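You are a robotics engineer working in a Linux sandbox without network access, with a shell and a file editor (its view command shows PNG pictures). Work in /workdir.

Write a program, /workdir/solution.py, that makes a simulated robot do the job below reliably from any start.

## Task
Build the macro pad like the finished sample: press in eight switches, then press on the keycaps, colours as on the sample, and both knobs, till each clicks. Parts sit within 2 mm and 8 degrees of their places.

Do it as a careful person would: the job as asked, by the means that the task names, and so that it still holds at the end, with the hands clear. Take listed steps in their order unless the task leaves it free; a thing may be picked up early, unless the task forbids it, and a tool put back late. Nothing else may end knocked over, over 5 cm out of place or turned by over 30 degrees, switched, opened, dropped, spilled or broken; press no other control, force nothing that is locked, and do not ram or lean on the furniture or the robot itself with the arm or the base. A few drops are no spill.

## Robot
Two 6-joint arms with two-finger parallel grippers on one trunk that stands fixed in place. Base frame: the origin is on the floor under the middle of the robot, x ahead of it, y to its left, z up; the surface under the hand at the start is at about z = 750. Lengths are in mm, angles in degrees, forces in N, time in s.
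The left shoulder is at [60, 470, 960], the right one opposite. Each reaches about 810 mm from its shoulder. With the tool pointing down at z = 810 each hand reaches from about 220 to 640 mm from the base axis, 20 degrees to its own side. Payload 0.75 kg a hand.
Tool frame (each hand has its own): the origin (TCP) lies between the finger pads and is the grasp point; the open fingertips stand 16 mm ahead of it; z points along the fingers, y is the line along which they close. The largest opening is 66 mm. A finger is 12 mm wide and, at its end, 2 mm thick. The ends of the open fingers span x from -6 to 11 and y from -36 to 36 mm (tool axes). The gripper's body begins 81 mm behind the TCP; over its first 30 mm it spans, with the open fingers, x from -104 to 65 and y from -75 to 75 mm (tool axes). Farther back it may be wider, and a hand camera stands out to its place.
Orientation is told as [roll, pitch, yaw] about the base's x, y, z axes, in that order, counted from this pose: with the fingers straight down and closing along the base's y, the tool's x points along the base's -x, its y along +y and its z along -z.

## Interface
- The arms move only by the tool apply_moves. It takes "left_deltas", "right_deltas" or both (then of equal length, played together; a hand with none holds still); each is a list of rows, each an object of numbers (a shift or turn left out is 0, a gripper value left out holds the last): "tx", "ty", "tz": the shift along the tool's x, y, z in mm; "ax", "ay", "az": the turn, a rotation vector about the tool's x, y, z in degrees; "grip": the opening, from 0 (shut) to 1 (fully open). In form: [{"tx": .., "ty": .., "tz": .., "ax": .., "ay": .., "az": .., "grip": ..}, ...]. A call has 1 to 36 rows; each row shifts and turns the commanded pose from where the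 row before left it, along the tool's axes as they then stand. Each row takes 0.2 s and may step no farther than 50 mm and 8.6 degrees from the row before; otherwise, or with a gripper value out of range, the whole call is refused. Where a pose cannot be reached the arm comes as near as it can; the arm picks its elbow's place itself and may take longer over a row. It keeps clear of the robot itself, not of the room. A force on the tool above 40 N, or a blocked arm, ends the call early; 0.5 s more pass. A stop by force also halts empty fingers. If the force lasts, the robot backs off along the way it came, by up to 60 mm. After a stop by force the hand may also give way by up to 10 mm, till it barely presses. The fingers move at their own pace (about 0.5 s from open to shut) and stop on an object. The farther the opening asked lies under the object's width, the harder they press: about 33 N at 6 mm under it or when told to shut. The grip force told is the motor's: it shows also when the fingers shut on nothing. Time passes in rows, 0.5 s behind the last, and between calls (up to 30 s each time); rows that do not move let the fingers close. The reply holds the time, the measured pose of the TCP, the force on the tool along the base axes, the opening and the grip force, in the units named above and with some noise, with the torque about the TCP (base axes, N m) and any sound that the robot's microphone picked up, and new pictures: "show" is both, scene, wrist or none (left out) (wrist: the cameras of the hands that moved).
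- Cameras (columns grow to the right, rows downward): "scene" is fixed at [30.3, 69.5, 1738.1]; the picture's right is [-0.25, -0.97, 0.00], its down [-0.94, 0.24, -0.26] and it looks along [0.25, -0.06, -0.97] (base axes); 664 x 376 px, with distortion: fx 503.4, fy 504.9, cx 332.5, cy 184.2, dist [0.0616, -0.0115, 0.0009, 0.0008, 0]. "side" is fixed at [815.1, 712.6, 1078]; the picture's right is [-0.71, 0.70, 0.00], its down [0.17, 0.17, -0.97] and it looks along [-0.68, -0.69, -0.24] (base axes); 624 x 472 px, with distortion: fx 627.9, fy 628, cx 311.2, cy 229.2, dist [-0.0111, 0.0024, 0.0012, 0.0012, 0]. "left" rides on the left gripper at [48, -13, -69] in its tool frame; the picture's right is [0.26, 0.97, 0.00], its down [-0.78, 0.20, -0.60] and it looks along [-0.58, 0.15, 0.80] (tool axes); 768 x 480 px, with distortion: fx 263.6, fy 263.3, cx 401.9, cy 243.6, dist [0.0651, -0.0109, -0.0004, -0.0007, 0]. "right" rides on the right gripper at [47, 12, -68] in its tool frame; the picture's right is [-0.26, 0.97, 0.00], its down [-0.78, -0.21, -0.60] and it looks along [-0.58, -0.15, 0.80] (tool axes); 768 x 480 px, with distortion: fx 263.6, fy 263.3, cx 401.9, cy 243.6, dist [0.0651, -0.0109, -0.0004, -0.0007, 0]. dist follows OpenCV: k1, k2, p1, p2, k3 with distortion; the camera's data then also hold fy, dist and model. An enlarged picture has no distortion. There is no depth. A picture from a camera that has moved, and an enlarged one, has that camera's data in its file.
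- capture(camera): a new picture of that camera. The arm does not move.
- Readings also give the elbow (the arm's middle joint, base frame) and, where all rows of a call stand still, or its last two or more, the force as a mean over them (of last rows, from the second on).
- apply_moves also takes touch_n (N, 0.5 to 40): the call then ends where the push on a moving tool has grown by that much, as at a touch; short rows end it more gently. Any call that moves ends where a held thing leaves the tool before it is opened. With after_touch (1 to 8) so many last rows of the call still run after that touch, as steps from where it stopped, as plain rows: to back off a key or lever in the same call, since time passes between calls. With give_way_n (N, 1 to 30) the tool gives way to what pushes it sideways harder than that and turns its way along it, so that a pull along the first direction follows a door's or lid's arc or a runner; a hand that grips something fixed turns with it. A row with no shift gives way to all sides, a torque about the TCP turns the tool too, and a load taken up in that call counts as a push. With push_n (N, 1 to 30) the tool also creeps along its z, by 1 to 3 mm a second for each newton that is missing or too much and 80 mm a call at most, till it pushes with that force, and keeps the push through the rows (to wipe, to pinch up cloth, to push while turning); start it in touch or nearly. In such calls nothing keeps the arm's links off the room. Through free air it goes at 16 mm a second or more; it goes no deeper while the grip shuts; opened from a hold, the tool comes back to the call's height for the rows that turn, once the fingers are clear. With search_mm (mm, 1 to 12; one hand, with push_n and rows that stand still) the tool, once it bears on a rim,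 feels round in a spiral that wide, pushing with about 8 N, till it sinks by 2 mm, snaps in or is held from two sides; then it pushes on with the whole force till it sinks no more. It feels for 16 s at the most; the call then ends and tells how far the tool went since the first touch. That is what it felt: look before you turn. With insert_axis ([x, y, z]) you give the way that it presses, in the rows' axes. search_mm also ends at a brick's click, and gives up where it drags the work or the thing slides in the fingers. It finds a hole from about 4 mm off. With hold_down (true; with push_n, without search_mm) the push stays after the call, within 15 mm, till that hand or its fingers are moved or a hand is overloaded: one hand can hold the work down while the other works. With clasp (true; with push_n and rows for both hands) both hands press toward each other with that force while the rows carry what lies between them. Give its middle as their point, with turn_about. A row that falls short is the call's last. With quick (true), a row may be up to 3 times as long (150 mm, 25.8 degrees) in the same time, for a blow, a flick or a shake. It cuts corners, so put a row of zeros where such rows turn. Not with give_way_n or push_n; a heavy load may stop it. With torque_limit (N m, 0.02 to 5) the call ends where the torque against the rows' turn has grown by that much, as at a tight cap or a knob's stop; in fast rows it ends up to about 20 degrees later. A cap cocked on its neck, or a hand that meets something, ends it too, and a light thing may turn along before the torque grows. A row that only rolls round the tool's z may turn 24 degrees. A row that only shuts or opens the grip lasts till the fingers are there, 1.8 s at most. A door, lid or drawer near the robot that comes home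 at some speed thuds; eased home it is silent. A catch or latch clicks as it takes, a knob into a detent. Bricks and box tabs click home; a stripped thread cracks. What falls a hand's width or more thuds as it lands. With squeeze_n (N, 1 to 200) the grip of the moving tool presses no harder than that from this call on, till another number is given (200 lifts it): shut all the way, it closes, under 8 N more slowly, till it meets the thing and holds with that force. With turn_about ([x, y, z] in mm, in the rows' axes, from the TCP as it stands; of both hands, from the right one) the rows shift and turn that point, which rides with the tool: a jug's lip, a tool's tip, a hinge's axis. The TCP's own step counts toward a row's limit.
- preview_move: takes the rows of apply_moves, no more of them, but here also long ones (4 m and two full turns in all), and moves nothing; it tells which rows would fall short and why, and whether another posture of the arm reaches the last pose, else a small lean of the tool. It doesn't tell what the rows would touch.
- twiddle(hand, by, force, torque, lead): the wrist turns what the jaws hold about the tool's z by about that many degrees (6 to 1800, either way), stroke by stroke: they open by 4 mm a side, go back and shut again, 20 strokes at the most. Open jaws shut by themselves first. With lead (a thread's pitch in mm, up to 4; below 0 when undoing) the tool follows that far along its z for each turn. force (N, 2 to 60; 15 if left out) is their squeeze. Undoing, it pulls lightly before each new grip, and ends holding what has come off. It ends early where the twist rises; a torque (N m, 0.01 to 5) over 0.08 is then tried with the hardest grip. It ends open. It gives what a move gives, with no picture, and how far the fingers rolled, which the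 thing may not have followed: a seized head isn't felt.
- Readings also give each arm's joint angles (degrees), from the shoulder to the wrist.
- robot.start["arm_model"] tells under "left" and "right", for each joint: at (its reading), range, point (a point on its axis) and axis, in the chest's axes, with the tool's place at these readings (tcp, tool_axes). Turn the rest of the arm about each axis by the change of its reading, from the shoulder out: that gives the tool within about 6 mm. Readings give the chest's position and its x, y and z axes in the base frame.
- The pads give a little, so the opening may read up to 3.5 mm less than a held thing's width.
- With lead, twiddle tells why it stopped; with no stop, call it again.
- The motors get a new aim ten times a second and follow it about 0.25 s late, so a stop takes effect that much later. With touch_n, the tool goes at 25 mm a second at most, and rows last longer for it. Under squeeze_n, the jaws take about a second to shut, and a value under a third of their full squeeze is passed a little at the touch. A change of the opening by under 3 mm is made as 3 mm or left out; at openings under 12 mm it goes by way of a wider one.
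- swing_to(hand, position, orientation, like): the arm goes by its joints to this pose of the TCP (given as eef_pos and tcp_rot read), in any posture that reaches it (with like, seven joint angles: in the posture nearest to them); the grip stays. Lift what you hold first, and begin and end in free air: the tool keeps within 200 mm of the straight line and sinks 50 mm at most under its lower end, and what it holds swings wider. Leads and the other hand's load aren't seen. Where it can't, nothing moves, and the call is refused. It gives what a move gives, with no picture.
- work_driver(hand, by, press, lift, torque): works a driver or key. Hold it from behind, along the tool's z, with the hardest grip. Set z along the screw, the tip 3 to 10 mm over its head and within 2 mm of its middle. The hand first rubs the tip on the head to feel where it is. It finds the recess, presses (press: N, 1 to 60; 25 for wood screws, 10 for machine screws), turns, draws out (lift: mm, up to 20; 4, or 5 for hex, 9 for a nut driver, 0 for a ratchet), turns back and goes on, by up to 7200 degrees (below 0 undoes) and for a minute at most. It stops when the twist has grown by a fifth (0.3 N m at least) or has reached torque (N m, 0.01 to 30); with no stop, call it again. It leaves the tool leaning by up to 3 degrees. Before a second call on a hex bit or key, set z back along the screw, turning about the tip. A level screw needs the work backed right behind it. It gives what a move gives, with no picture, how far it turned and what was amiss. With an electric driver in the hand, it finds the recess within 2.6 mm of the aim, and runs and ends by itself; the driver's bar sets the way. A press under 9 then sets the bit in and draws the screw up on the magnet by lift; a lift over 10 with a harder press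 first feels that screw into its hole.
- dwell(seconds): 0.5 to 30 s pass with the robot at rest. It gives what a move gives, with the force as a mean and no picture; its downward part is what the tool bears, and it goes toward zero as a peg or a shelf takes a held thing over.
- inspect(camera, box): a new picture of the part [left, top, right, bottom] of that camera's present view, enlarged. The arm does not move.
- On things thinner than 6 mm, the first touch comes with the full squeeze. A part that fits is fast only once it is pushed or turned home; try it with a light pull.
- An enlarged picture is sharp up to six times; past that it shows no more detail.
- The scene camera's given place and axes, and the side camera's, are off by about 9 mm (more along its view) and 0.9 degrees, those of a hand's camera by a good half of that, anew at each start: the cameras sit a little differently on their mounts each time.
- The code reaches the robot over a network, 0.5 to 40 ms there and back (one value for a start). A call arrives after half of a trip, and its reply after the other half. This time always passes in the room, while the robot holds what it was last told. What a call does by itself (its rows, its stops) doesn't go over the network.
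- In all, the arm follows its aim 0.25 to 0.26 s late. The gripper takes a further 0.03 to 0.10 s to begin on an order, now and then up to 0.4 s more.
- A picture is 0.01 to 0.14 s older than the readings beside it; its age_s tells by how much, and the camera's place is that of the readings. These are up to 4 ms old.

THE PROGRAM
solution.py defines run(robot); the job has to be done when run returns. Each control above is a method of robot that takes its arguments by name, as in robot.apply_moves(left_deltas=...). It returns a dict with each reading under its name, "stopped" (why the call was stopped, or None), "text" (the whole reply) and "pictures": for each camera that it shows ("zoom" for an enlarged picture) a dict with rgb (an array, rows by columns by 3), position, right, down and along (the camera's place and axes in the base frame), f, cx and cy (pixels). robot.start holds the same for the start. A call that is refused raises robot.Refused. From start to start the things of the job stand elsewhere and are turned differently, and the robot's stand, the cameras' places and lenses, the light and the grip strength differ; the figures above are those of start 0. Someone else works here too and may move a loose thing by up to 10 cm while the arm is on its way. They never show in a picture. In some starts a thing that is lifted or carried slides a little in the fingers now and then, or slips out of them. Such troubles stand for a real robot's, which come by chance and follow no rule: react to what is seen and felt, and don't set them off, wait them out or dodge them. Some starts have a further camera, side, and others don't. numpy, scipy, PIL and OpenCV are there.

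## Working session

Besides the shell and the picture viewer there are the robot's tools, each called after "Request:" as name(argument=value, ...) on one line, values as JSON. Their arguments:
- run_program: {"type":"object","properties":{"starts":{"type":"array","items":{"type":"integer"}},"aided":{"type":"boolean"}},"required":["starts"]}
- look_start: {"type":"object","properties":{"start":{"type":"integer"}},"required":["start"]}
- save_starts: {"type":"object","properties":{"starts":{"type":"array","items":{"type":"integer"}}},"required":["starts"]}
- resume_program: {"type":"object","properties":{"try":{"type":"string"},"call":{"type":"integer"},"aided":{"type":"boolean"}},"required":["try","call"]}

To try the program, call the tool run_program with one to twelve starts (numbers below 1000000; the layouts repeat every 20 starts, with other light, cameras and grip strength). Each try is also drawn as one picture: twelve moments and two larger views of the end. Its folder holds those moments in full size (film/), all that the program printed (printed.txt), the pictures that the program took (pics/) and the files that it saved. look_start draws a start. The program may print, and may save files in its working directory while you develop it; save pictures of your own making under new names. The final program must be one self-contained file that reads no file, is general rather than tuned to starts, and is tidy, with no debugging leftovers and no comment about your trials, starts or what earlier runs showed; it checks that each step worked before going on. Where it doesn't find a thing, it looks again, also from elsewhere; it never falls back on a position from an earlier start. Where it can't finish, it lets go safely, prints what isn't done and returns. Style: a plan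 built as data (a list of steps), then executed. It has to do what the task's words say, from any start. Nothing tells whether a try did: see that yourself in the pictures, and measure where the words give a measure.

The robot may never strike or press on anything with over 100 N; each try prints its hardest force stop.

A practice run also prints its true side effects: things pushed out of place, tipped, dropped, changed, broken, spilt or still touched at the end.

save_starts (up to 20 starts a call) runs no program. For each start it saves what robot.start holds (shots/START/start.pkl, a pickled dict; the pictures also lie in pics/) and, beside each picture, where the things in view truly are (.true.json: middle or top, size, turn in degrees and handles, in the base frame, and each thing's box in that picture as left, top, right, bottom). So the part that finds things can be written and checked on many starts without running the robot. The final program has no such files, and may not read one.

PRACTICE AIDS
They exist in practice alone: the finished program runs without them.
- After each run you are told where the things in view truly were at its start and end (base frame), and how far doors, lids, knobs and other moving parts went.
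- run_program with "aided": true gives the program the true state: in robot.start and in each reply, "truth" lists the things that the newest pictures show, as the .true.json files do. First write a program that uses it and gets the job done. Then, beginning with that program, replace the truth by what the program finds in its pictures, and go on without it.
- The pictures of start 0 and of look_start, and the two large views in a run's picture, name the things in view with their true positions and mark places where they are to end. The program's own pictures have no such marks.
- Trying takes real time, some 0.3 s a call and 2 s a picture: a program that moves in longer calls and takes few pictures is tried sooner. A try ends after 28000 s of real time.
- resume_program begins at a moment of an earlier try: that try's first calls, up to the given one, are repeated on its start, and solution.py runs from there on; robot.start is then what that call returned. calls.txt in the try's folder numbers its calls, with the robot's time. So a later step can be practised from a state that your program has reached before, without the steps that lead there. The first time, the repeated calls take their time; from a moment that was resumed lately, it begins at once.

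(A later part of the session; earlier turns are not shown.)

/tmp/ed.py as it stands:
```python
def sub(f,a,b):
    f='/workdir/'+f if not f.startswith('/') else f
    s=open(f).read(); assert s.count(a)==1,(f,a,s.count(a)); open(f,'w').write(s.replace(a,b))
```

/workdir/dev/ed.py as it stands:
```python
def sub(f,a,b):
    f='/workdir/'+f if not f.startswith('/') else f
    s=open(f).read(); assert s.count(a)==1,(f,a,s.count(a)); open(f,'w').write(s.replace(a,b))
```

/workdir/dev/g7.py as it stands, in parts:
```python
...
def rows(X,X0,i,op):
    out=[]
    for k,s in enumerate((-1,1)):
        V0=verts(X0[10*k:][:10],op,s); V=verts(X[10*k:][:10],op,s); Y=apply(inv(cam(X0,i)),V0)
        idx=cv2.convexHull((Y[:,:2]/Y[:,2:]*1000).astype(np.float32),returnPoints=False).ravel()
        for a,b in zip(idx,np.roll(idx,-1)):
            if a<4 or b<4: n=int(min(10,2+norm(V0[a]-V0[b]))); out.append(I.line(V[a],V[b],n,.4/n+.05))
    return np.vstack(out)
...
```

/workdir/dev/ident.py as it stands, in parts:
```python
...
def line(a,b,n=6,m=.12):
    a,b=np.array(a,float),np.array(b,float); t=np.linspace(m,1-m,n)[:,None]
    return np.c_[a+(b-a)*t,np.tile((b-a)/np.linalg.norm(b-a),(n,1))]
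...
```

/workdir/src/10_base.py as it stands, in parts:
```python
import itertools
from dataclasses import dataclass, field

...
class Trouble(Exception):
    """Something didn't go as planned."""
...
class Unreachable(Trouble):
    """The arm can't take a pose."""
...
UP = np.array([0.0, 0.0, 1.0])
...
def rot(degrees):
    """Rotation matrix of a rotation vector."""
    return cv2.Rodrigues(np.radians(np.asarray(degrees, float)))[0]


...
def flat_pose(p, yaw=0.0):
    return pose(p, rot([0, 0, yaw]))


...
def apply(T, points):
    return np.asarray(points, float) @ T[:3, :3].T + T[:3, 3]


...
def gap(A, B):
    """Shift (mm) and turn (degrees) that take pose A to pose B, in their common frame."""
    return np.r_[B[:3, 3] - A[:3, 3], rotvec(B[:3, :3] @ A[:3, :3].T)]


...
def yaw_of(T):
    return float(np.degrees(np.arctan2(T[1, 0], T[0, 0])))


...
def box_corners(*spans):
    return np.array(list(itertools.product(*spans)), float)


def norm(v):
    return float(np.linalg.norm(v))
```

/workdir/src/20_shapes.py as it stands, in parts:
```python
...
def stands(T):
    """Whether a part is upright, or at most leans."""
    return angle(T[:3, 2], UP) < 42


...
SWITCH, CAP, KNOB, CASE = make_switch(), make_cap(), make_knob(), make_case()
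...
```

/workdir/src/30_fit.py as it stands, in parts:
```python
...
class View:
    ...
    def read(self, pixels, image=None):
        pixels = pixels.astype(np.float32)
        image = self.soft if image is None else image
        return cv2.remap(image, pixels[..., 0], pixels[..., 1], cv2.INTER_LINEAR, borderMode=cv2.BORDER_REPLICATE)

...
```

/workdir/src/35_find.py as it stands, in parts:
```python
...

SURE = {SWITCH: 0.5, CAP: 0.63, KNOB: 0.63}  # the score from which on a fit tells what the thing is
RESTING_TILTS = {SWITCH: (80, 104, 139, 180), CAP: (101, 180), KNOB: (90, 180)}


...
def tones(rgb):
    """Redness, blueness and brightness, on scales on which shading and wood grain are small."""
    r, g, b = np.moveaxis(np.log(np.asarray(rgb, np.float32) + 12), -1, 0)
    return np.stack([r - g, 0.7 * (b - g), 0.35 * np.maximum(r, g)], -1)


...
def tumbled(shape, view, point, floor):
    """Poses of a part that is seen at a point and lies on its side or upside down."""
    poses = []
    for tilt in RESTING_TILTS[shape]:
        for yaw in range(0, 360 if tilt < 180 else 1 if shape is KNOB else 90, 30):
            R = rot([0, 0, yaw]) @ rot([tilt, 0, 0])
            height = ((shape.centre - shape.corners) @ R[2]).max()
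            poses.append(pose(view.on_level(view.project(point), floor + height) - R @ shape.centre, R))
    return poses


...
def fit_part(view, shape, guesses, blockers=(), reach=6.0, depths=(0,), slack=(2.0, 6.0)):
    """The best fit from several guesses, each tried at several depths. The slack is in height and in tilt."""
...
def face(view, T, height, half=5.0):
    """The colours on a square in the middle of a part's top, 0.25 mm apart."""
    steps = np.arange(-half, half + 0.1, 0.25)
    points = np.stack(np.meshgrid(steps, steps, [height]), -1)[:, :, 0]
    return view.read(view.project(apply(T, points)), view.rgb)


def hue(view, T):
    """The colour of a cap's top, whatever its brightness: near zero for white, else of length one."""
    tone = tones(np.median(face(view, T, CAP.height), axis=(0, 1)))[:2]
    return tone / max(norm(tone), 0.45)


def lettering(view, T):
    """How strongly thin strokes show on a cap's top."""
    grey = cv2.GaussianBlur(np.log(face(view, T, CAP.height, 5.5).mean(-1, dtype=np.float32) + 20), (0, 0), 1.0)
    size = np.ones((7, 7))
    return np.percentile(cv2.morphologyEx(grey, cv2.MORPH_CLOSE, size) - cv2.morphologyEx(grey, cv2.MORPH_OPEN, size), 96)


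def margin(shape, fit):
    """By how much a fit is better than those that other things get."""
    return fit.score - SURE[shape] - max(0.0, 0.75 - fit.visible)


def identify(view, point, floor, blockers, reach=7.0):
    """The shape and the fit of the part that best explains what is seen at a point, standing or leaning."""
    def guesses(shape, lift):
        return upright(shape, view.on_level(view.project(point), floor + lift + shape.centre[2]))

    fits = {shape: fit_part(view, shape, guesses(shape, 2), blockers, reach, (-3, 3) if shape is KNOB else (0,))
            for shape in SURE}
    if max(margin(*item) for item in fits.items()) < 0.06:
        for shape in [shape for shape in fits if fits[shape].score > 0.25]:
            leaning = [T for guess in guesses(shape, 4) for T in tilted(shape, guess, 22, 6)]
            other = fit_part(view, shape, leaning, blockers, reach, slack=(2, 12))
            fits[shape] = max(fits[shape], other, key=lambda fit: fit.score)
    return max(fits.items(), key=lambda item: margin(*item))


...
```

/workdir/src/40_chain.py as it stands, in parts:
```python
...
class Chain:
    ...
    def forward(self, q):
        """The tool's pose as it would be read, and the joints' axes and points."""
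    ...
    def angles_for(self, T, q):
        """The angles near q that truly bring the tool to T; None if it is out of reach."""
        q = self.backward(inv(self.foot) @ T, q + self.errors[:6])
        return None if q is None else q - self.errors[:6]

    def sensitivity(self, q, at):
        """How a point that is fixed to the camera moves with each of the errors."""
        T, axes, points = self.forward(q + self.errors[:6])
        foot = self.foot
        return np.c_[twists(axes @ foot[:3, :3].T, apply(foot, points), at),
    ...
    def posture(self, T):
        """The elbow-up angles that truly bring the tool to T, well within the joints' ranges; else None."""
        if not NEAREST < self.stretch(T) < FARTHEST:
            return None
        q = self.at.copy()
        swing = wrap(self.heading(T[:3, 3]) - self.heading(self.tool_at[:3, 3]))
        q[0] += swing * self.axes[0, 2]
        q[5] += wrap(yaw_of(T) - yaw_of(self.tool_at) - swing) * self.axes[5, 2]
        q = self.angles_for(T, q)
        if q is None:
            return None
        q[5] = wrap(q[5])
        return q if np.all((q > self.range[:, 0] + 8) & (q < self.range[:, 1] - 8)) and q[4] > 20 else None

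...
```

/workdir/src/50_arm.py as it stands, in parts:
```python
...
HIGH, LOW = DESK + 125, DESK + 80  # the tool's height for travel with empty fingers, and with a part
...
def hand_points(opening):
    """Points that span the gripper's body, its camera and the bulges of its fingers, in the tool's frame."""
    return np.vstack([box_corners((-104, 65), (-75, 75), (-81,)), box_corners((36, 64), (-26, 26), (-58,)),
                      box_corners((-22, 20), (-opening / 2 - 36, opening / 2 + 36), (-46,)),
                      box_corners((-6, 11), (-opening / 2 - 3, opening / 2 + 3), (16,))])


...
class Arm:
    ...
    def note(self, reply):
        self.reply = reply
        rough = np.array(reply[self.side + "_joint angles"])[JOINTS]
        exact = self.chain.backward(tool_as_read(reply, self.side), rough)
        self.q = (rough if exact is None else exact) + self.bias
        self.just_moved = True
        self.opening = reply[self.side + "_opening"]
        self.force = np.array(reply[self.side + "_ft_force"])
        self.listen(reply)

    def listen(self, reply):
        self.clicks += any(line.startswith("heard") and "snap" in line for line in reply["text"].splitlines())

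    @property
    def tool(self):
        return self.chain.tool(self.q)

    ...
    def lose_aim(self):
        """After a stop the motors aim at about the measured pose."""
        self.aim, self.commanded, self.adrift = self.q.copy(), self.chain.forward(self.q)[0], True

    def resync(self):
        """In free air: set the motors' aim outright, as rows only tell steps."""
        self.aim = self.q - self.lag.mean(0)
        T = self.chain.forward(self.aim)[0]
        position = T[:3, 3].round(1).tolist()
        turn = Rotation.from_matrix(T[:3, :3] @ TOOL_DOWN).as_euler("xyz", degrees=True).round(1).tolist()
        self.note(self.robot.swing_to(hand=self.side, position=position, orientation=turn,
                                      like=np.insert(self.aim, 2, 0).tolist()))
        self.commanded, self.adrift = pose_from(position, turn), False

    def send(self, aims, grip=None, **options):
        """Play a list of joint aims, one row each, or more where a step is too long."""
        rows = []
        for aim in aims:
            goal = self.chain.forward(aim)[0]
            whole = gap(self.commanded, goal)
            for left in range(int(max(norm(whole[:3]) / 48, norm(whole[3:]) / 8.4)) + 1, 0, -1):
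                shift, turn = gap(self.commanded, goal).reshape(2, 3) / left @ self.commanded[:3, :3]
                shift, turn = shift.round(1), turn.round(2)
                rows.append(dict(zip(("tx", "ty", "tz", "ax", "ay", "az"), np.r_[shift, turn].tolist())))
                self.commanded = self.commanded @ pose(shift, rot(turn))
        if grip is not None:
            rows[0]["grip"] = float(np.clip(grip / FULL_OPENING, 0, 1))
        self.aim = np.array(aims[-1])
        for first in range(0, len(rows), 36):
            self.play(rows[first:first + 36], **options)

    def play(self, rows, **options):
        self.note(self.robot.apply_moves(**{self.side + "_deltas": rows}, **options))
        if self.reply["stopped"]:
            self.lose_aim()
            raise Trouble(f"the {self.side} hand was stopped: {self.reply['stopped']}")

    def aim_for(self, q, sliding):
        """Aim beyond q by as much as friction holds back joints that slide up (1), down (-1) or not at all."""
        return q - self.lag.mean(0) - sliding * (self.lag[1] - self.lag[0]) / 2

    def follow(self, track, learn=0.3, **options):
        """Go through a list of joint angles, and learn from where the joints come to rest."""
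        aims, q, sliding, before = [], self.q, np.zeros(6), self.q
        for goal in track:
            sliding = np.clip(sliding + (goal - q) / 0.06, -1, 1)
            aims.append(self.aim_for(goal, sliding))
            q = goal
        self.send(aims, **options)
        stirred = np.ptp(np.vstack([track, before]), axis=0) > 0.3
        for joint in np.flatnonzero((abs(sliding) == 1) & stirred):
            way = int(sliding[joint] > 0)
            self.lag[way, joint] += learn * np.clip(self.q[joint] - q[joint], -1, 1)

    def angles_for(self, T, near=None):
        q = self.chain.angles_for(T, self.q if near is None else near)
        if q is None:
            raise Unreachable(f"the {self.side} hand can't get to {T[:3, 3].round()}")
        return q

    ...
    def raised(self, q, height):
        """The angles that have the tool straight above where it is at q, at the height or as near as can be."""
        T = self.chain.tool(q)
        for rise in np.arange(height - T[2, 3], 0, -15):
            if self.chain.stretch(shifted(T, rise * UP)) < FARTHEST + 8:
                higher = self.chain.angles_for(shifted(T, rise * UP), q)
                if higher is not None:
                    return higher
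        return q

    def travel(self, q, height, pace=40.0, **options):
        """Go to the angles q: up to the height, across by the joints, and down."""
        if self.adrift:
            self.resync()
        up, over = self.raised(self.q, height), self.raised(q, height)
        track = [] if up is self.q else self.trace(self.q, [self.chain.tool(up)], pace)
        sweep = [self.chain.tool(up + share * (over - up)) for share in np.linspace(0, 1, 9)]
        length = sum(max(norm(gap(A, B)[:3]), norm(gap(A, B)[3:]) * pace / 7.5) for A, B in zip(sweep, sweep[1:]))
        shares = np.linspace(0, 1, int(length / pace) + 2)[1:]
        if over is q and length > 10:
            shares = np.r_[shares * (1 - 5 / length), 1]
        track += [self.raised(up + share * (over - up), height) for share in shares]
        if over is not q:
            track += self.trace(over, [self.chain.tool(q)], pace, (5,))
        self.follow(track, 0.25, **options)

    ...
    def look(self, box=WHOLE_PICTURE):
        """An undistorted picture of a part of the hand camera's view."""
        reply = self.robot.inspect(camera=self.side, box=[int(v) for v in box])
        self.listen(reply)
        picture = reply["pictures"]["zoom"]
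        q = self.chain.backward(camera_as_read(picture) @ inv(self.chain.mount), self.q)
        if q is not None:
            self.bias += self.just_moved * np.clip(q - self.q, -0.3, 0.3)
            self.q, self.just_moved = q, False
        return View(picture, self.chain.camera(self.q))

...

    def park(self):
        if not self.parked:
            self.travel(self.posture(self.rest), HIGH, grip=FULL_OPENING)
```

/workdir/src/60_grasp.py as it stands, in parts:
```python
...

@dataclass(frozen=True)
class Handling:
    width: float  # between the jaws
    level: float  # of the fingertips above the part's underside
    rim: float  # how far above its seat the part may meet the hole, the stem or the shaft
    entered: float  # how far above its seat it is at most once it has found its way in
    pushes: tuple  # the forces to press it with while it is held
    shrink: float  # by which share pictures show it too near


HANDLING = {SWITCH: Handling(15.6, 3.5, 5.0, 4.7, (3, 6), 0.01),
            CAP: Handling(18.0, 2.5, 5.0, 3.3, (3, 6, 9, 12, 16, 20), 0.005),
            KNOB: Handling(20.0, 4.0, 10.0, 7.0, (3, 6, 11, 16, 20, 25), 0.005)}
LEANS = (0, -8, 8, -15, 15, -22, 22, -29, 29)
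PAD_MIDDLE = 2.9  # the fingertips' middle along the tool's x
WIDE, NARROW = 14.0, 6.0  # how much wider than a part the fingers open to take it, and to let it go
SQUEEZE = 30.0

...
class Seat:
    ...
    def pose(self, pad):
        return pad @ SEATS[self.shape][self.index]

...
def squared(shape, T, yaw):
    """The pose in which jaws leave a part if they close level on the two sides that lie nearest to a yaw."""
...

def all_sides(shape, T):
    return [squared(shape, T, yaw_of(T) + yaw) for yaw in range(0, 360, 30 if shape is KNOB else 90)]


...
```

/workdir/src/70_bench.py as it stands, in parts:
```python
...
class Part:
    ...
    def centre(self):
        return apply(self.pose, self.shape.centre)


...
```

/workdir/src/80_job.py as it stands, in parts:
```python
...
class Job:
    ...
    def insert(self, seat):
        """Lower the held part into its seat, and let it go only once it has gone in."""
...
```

View /workdir/dev/o.png

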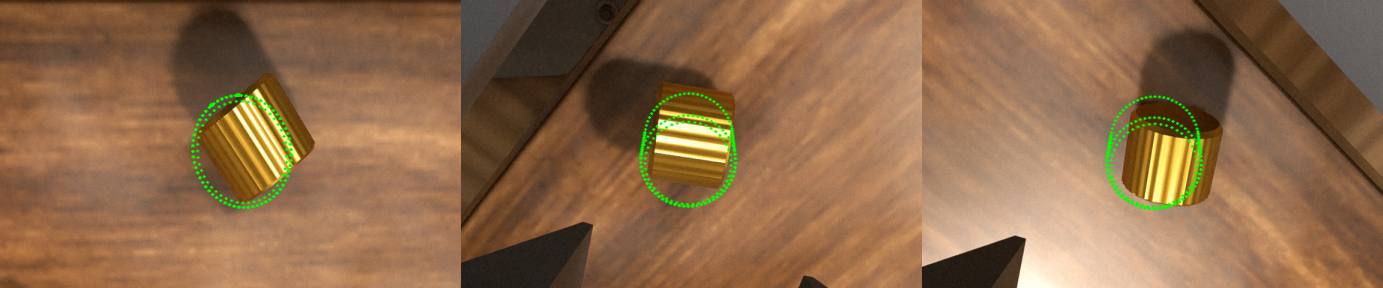

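```bash
cd /workdir/dev; cat > /tmp/e3.py <<'EOF'
from ed import sub
import re
# ---- base
sub('src/10_base.py','import itertools\n','import contextlib\nimport itertools\n')
# ---- find
sub('src/35_find.py','''SURE = {SWITCH: 0.5, CAP: 0.63, KNOB: 0.63}  # the score from which on a fit tells what the thing is
''','''SURE = {SWITCH: 0.5, CAP: 0.63, KNOB: 0.63}  # the score from which on a fit tells what the thing is
SURE_FALLEN = {SWITCH: 0.58, CAP: 0.66, KNOB: 0.66}
''')
sub('src/35_find.py','''        for yaw in range(0, 360 if tilt < 180 else 1 if shape is KNOB else 90, 30):
''','''        period = 360 if tilt < 180 else 1 if shape is KNOB else 90
        for yaw in range(0, period, 15 if shape is KNOB else 30):
''')
sub('src/35_find.py','''    """The colour of a cap's top, whatever its brightness: near zero for white, else of length one."""
    tone = tones(np.median(face(view, T, CAP.height), axis=(0, 1)))[:2]''','''    """The colour of a cap, whatever its brightness: near zero for white, else of length one."""
    tone = tones(np.median(face(view, T, CAP.height if stands(T) else CAP.centre[2]), axis=(0, 1)))[:2]''')
sub('src/35_find.py','''    size = np.ones((7, 7))
    return np.percentile(cv2.morphologyEx(grey, cv2.MORPH_CLOSE, size) - cv2.morphologyEx(grey, cv2.MORPH_OPEN, size), 96)''','''    closed, opened = (cv2.morphologyEx(grey, way, np.ones((7, 7))) for way in (cv2.MORPH_CLOSE, cv2.MORPH_OPEN))
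    return np.percentile(closed - opened, 96) if stands(T) else 0.0''')
sub('src/35_find.py','''    return fit.score - SURE[shape] - max(0.0, 0.75 - fit.visible)''','''    return fit.score - (SURE if stands(fit.pose) else SURE_FALLEN)[shape] - max(0.0, 0.75 - fit.visible)''')
sub('src/35_find.py','''def identify(view, point, floor, blockers, reach=7.0):
    """The shape and the fit of the part that best explains what is seen at a point, standing or leaning."""
''','''def identify(view, point, floor, blockers, astray=(), reach=7.0):
    """The shape and the fit that best explain what is seen at a point. The shapes that are astray may have fallen."""
''')
sub('src/35_find.py','''    return max(fits.items(), key=lambda item: margin(*item))
''','''    found = list(fits.items())
    if max(margin(*item) for item in found) < 0.12:
        found += [(shape, fit_part(view, shape, tumbled(shape, view, point, floor), blockers, reach + 1, slack=(2, 8)))
                  for shape in astray]
    return max(found, key=lambda item: margin(*item))
''')
# ---- chain
sub('src/40_chain.py','''        return None if q is None else q - self.errors[:6]
''','''        return None if q is None else q - self.errors[:6]

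    def leeway(self, q):
        """How many degrees are left to the nearest end of a joint's range."""
        return min((q - self.range[:, 0]).min(), (self.range[:, 1] - q).min())
''')
sub('src/40_chain.py','''        return q if np.all((q > self.range[:, 0] + 8) & (q < self.range[:, 1] - 8)) and q[4] > 20 else None''','''        return q if self.leeway(q) > 8 and q[4] > 20 else None''')
# ---- arm
sub('src/50_arm.py','''    return np.vstack([box_corners((-104, 65), (-75, 75), (-81,)), box_corners''','''    return np.vstack([box_corners((-104, 65), (-75, -37, 0, 37, 75), (-81,)), box_corners''')
sub('src/50_arm.py','''        self.note(self.robot.swing_to(hand=self.side, position=position, orientation=turn,
                                      like=np.insert(self.aim, 2, 0).tolist()))
''','''        self.note(self.call(self.robot.swing_to, hand=self.side, position=position, orientation=turn,
                            like=np.insert(self.aim, 2, 0).tolist()))
''')
sub('src/50_arm.py','''        self.force = np.array(reply[self.side + "_ft_force"])
        self.listen(reply)

    def listen(self, reply):
        self.clicks += any(line.startswith("heard") and "snap" in line for line in reply["text"].splitlines())
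''','''
    def call(self, control, **arguments):
        """Work one of the robot's controls, and listen for a click."""
        try:
            reply = control(**arguments)
        except self.robot.Refused as refusal:
            raise Unreachable(f"the {self.side} hand refused: {refusal}") from refusal
        self.clicks += any(line.startswith("heard") and "snap" in line for line in reply["text"].splitlines())
        return reply
''')
sub('src/50_arm.py','''        self.reply = reply
''','')
sub('src/50_arm.py','''        rows = []
        for aim in aims:''','''        rows, stations = [], []
        for aim in aims:''')
sub('src/50_arm.py','''                self.commanded = self.commanded @ pose(shift, rot(turn))
''','''                self.commanded = self.commanded @ pose(shift, rot(turn))
                stations.append(self.commanded)
''')
sub('src/50_arm.py','''            self.play(rows[first:first + 36], **options)

    def play(self, rows, **options):
        self.note(self.robot.apply_moves(**{self.side + "_deltas": rows}, **options))
        if self.reply["stopped"]:
            self.lose_aim()
            raise Trouble(f"the {self.side} hand was stopped: {self.reply['stopped']}")
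''','''            self.play(rows[first:first + 36], **options)
            self.expect(gap(self.chain.forward(self.q)[0], stations[first:first + 36][-1]), 60, 9)

    def expect(self, miss, shift, turn):
        """Give up a move that has missed its end by more than this."""
        if norm(miss[:3]) > shift or norm(miss[3:]) > turn:
            self.lose_aim()
            raise Unreachable(f"the {self.side} hand fell short")

    def play(self, rows, **options):
        try:
            reply = self.call(self.robot.apply_moves, **{self.side + "_deltas": rows}, **options)
            self.note(reply)
            if reply["stopped"]:
                raise Trouble(f"the {self.side} hand was {reply['stopped']}")
        except Trouble:
            self.lose_aim()
            raise
''')
sub('src/50_arm.py','''        aims, q, sliding, before = [], self.q, np.zeros(6), self.q
''','''        if self.adrift:
            self.resync()
        aims, q, sliding, before = [], self.q, np.zeros(6), self.q
''')
sub('src/50_arm.py','''        stirred = np.ptp''','''        miss = gap(self.tool, self.chain.tool(q))
        self.expect(miss, 30, 5)
        self.adrift = norm(miss[:3]) > 7
        stirred = np.ptp''')
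sub('src/50_arm.py','''        if q is None:
            raise Unreachable(f"the {self.side} hand can't get to''','''        if q is None or self.chain.leeway(q) < 1:
            raise Unreachable(f"the {self.side} hand can't get to''')
sub('src/50_arm.py','''                if higher is not None:
''','''                if higher is not None and self.chain.leeway(higher) > 4:
''')
sub('src/50_arm.py','''        if self.adrift:
            self.resync()
        up, over''','''        up, over''')
sub('src/50_arm.py','''        reply = self.robot.inspect(camera=self.side, box=[int(v) for v in box])
        self.listen(reply)
        picture = reply["pictures"]["zoom"]
''','''        picture = self.call(self.robot.inspect, camera=self.side, box=[int(v) for v in box])["pictures"]["zoom"]
''')
sub('src/50_arm.py','''    def park(self):''','''    def rise(self):
        if self.tool[2, 3] < LOW - 15:
            self.travel(self.raised(self.q, LOW), LOW, pace=15)

    def park(self):''')
# ---- grasp
s=open('/workdir/src/60_grasp.py').read()
a=s.index('@dataclass(frozen=True)\nclass Handling'); b=s.index('PAD_MIDDLE =')
s=s[:a]+'''@dataclass(frozen=True)
class Handling:
    width: float  # between the jaws
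    waist: float  # how far above its underside the part is that wide
    level: float  # of the fingertips above the part's underside
    rim: float  # how far above its seat the part may meet the hole, the stem or the shaft
    entered: float  # how far above its seat it is at most once it has found its way in
    pushes: tuple  # the forces to press it with while it is held
    shrink: float  # by which share pictures show it too near


HANDLING = {SWITCH: Handling(15.6, 5.5, 3.5, 5.0, 4.7, (6,), 0.01),
            CAP: Handling(18.0, 2.0, 2.5, 5.0, 3.3, (6, 9, 12, 16, 20), 0.005),
            KNOB: Handling(20.0, 8.0, 4.0, 10.0, 7.5, (6, 11, 16, 20), 0.005)}
LEANS = (0, -8, 8, -15, 15, -22, 22, -29, 29)
TIPPING_LEANS = ((34, -42), (-42, 34), (0, 0))  # on taking a fallen part and on letting it go
'''+s[b:]
s=s.replace('''def all_sides(shape, T):
    return [squared(shape, T, yaw_of(T) + yaw) for yaw in range(0, 360, 30 if shape is KNOB else 90)]
''','''def grasp_frame(shape, T, yaw):
    """The frame to hold a part by. A fallen part is held like an upright one that has its waist in the same place."""
    if stands(T):
        return squared(shape, T, yaw)
    across = rot([0, 0, yaw])[:, 1]
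    if shape is not KNOB:
        across = max([*T[:3, :2].T, *-T[:3, :2].T], key=lambda side: side @ across - 4 * abs(side[2]))
    elif T[2, 2] > -0.8:
        across = max([np.cross(UP, T[:3, 2]), np.cross(T[:3, 2], UP)], key=lambda side: side @ across)
    waist = apply(T, HANDLING[shape].waist * UP)
    return flat_pose(waist - (HANDLING[shape].level + 5) * UP, np.degrees(np.arctan2(-across[0], across[1])))


def all_sides(shape, T):
    return [grasp_frame(shape, T, yaw_of(T) + yaw) for yaw in range(0, 360, 30 if shape is KNOB else 90)]
''')
open('/workdir/src/60_grasp.py','w').write(s)
EOF
python3 /tmp/e3.py && echo done
```

```text
done
```

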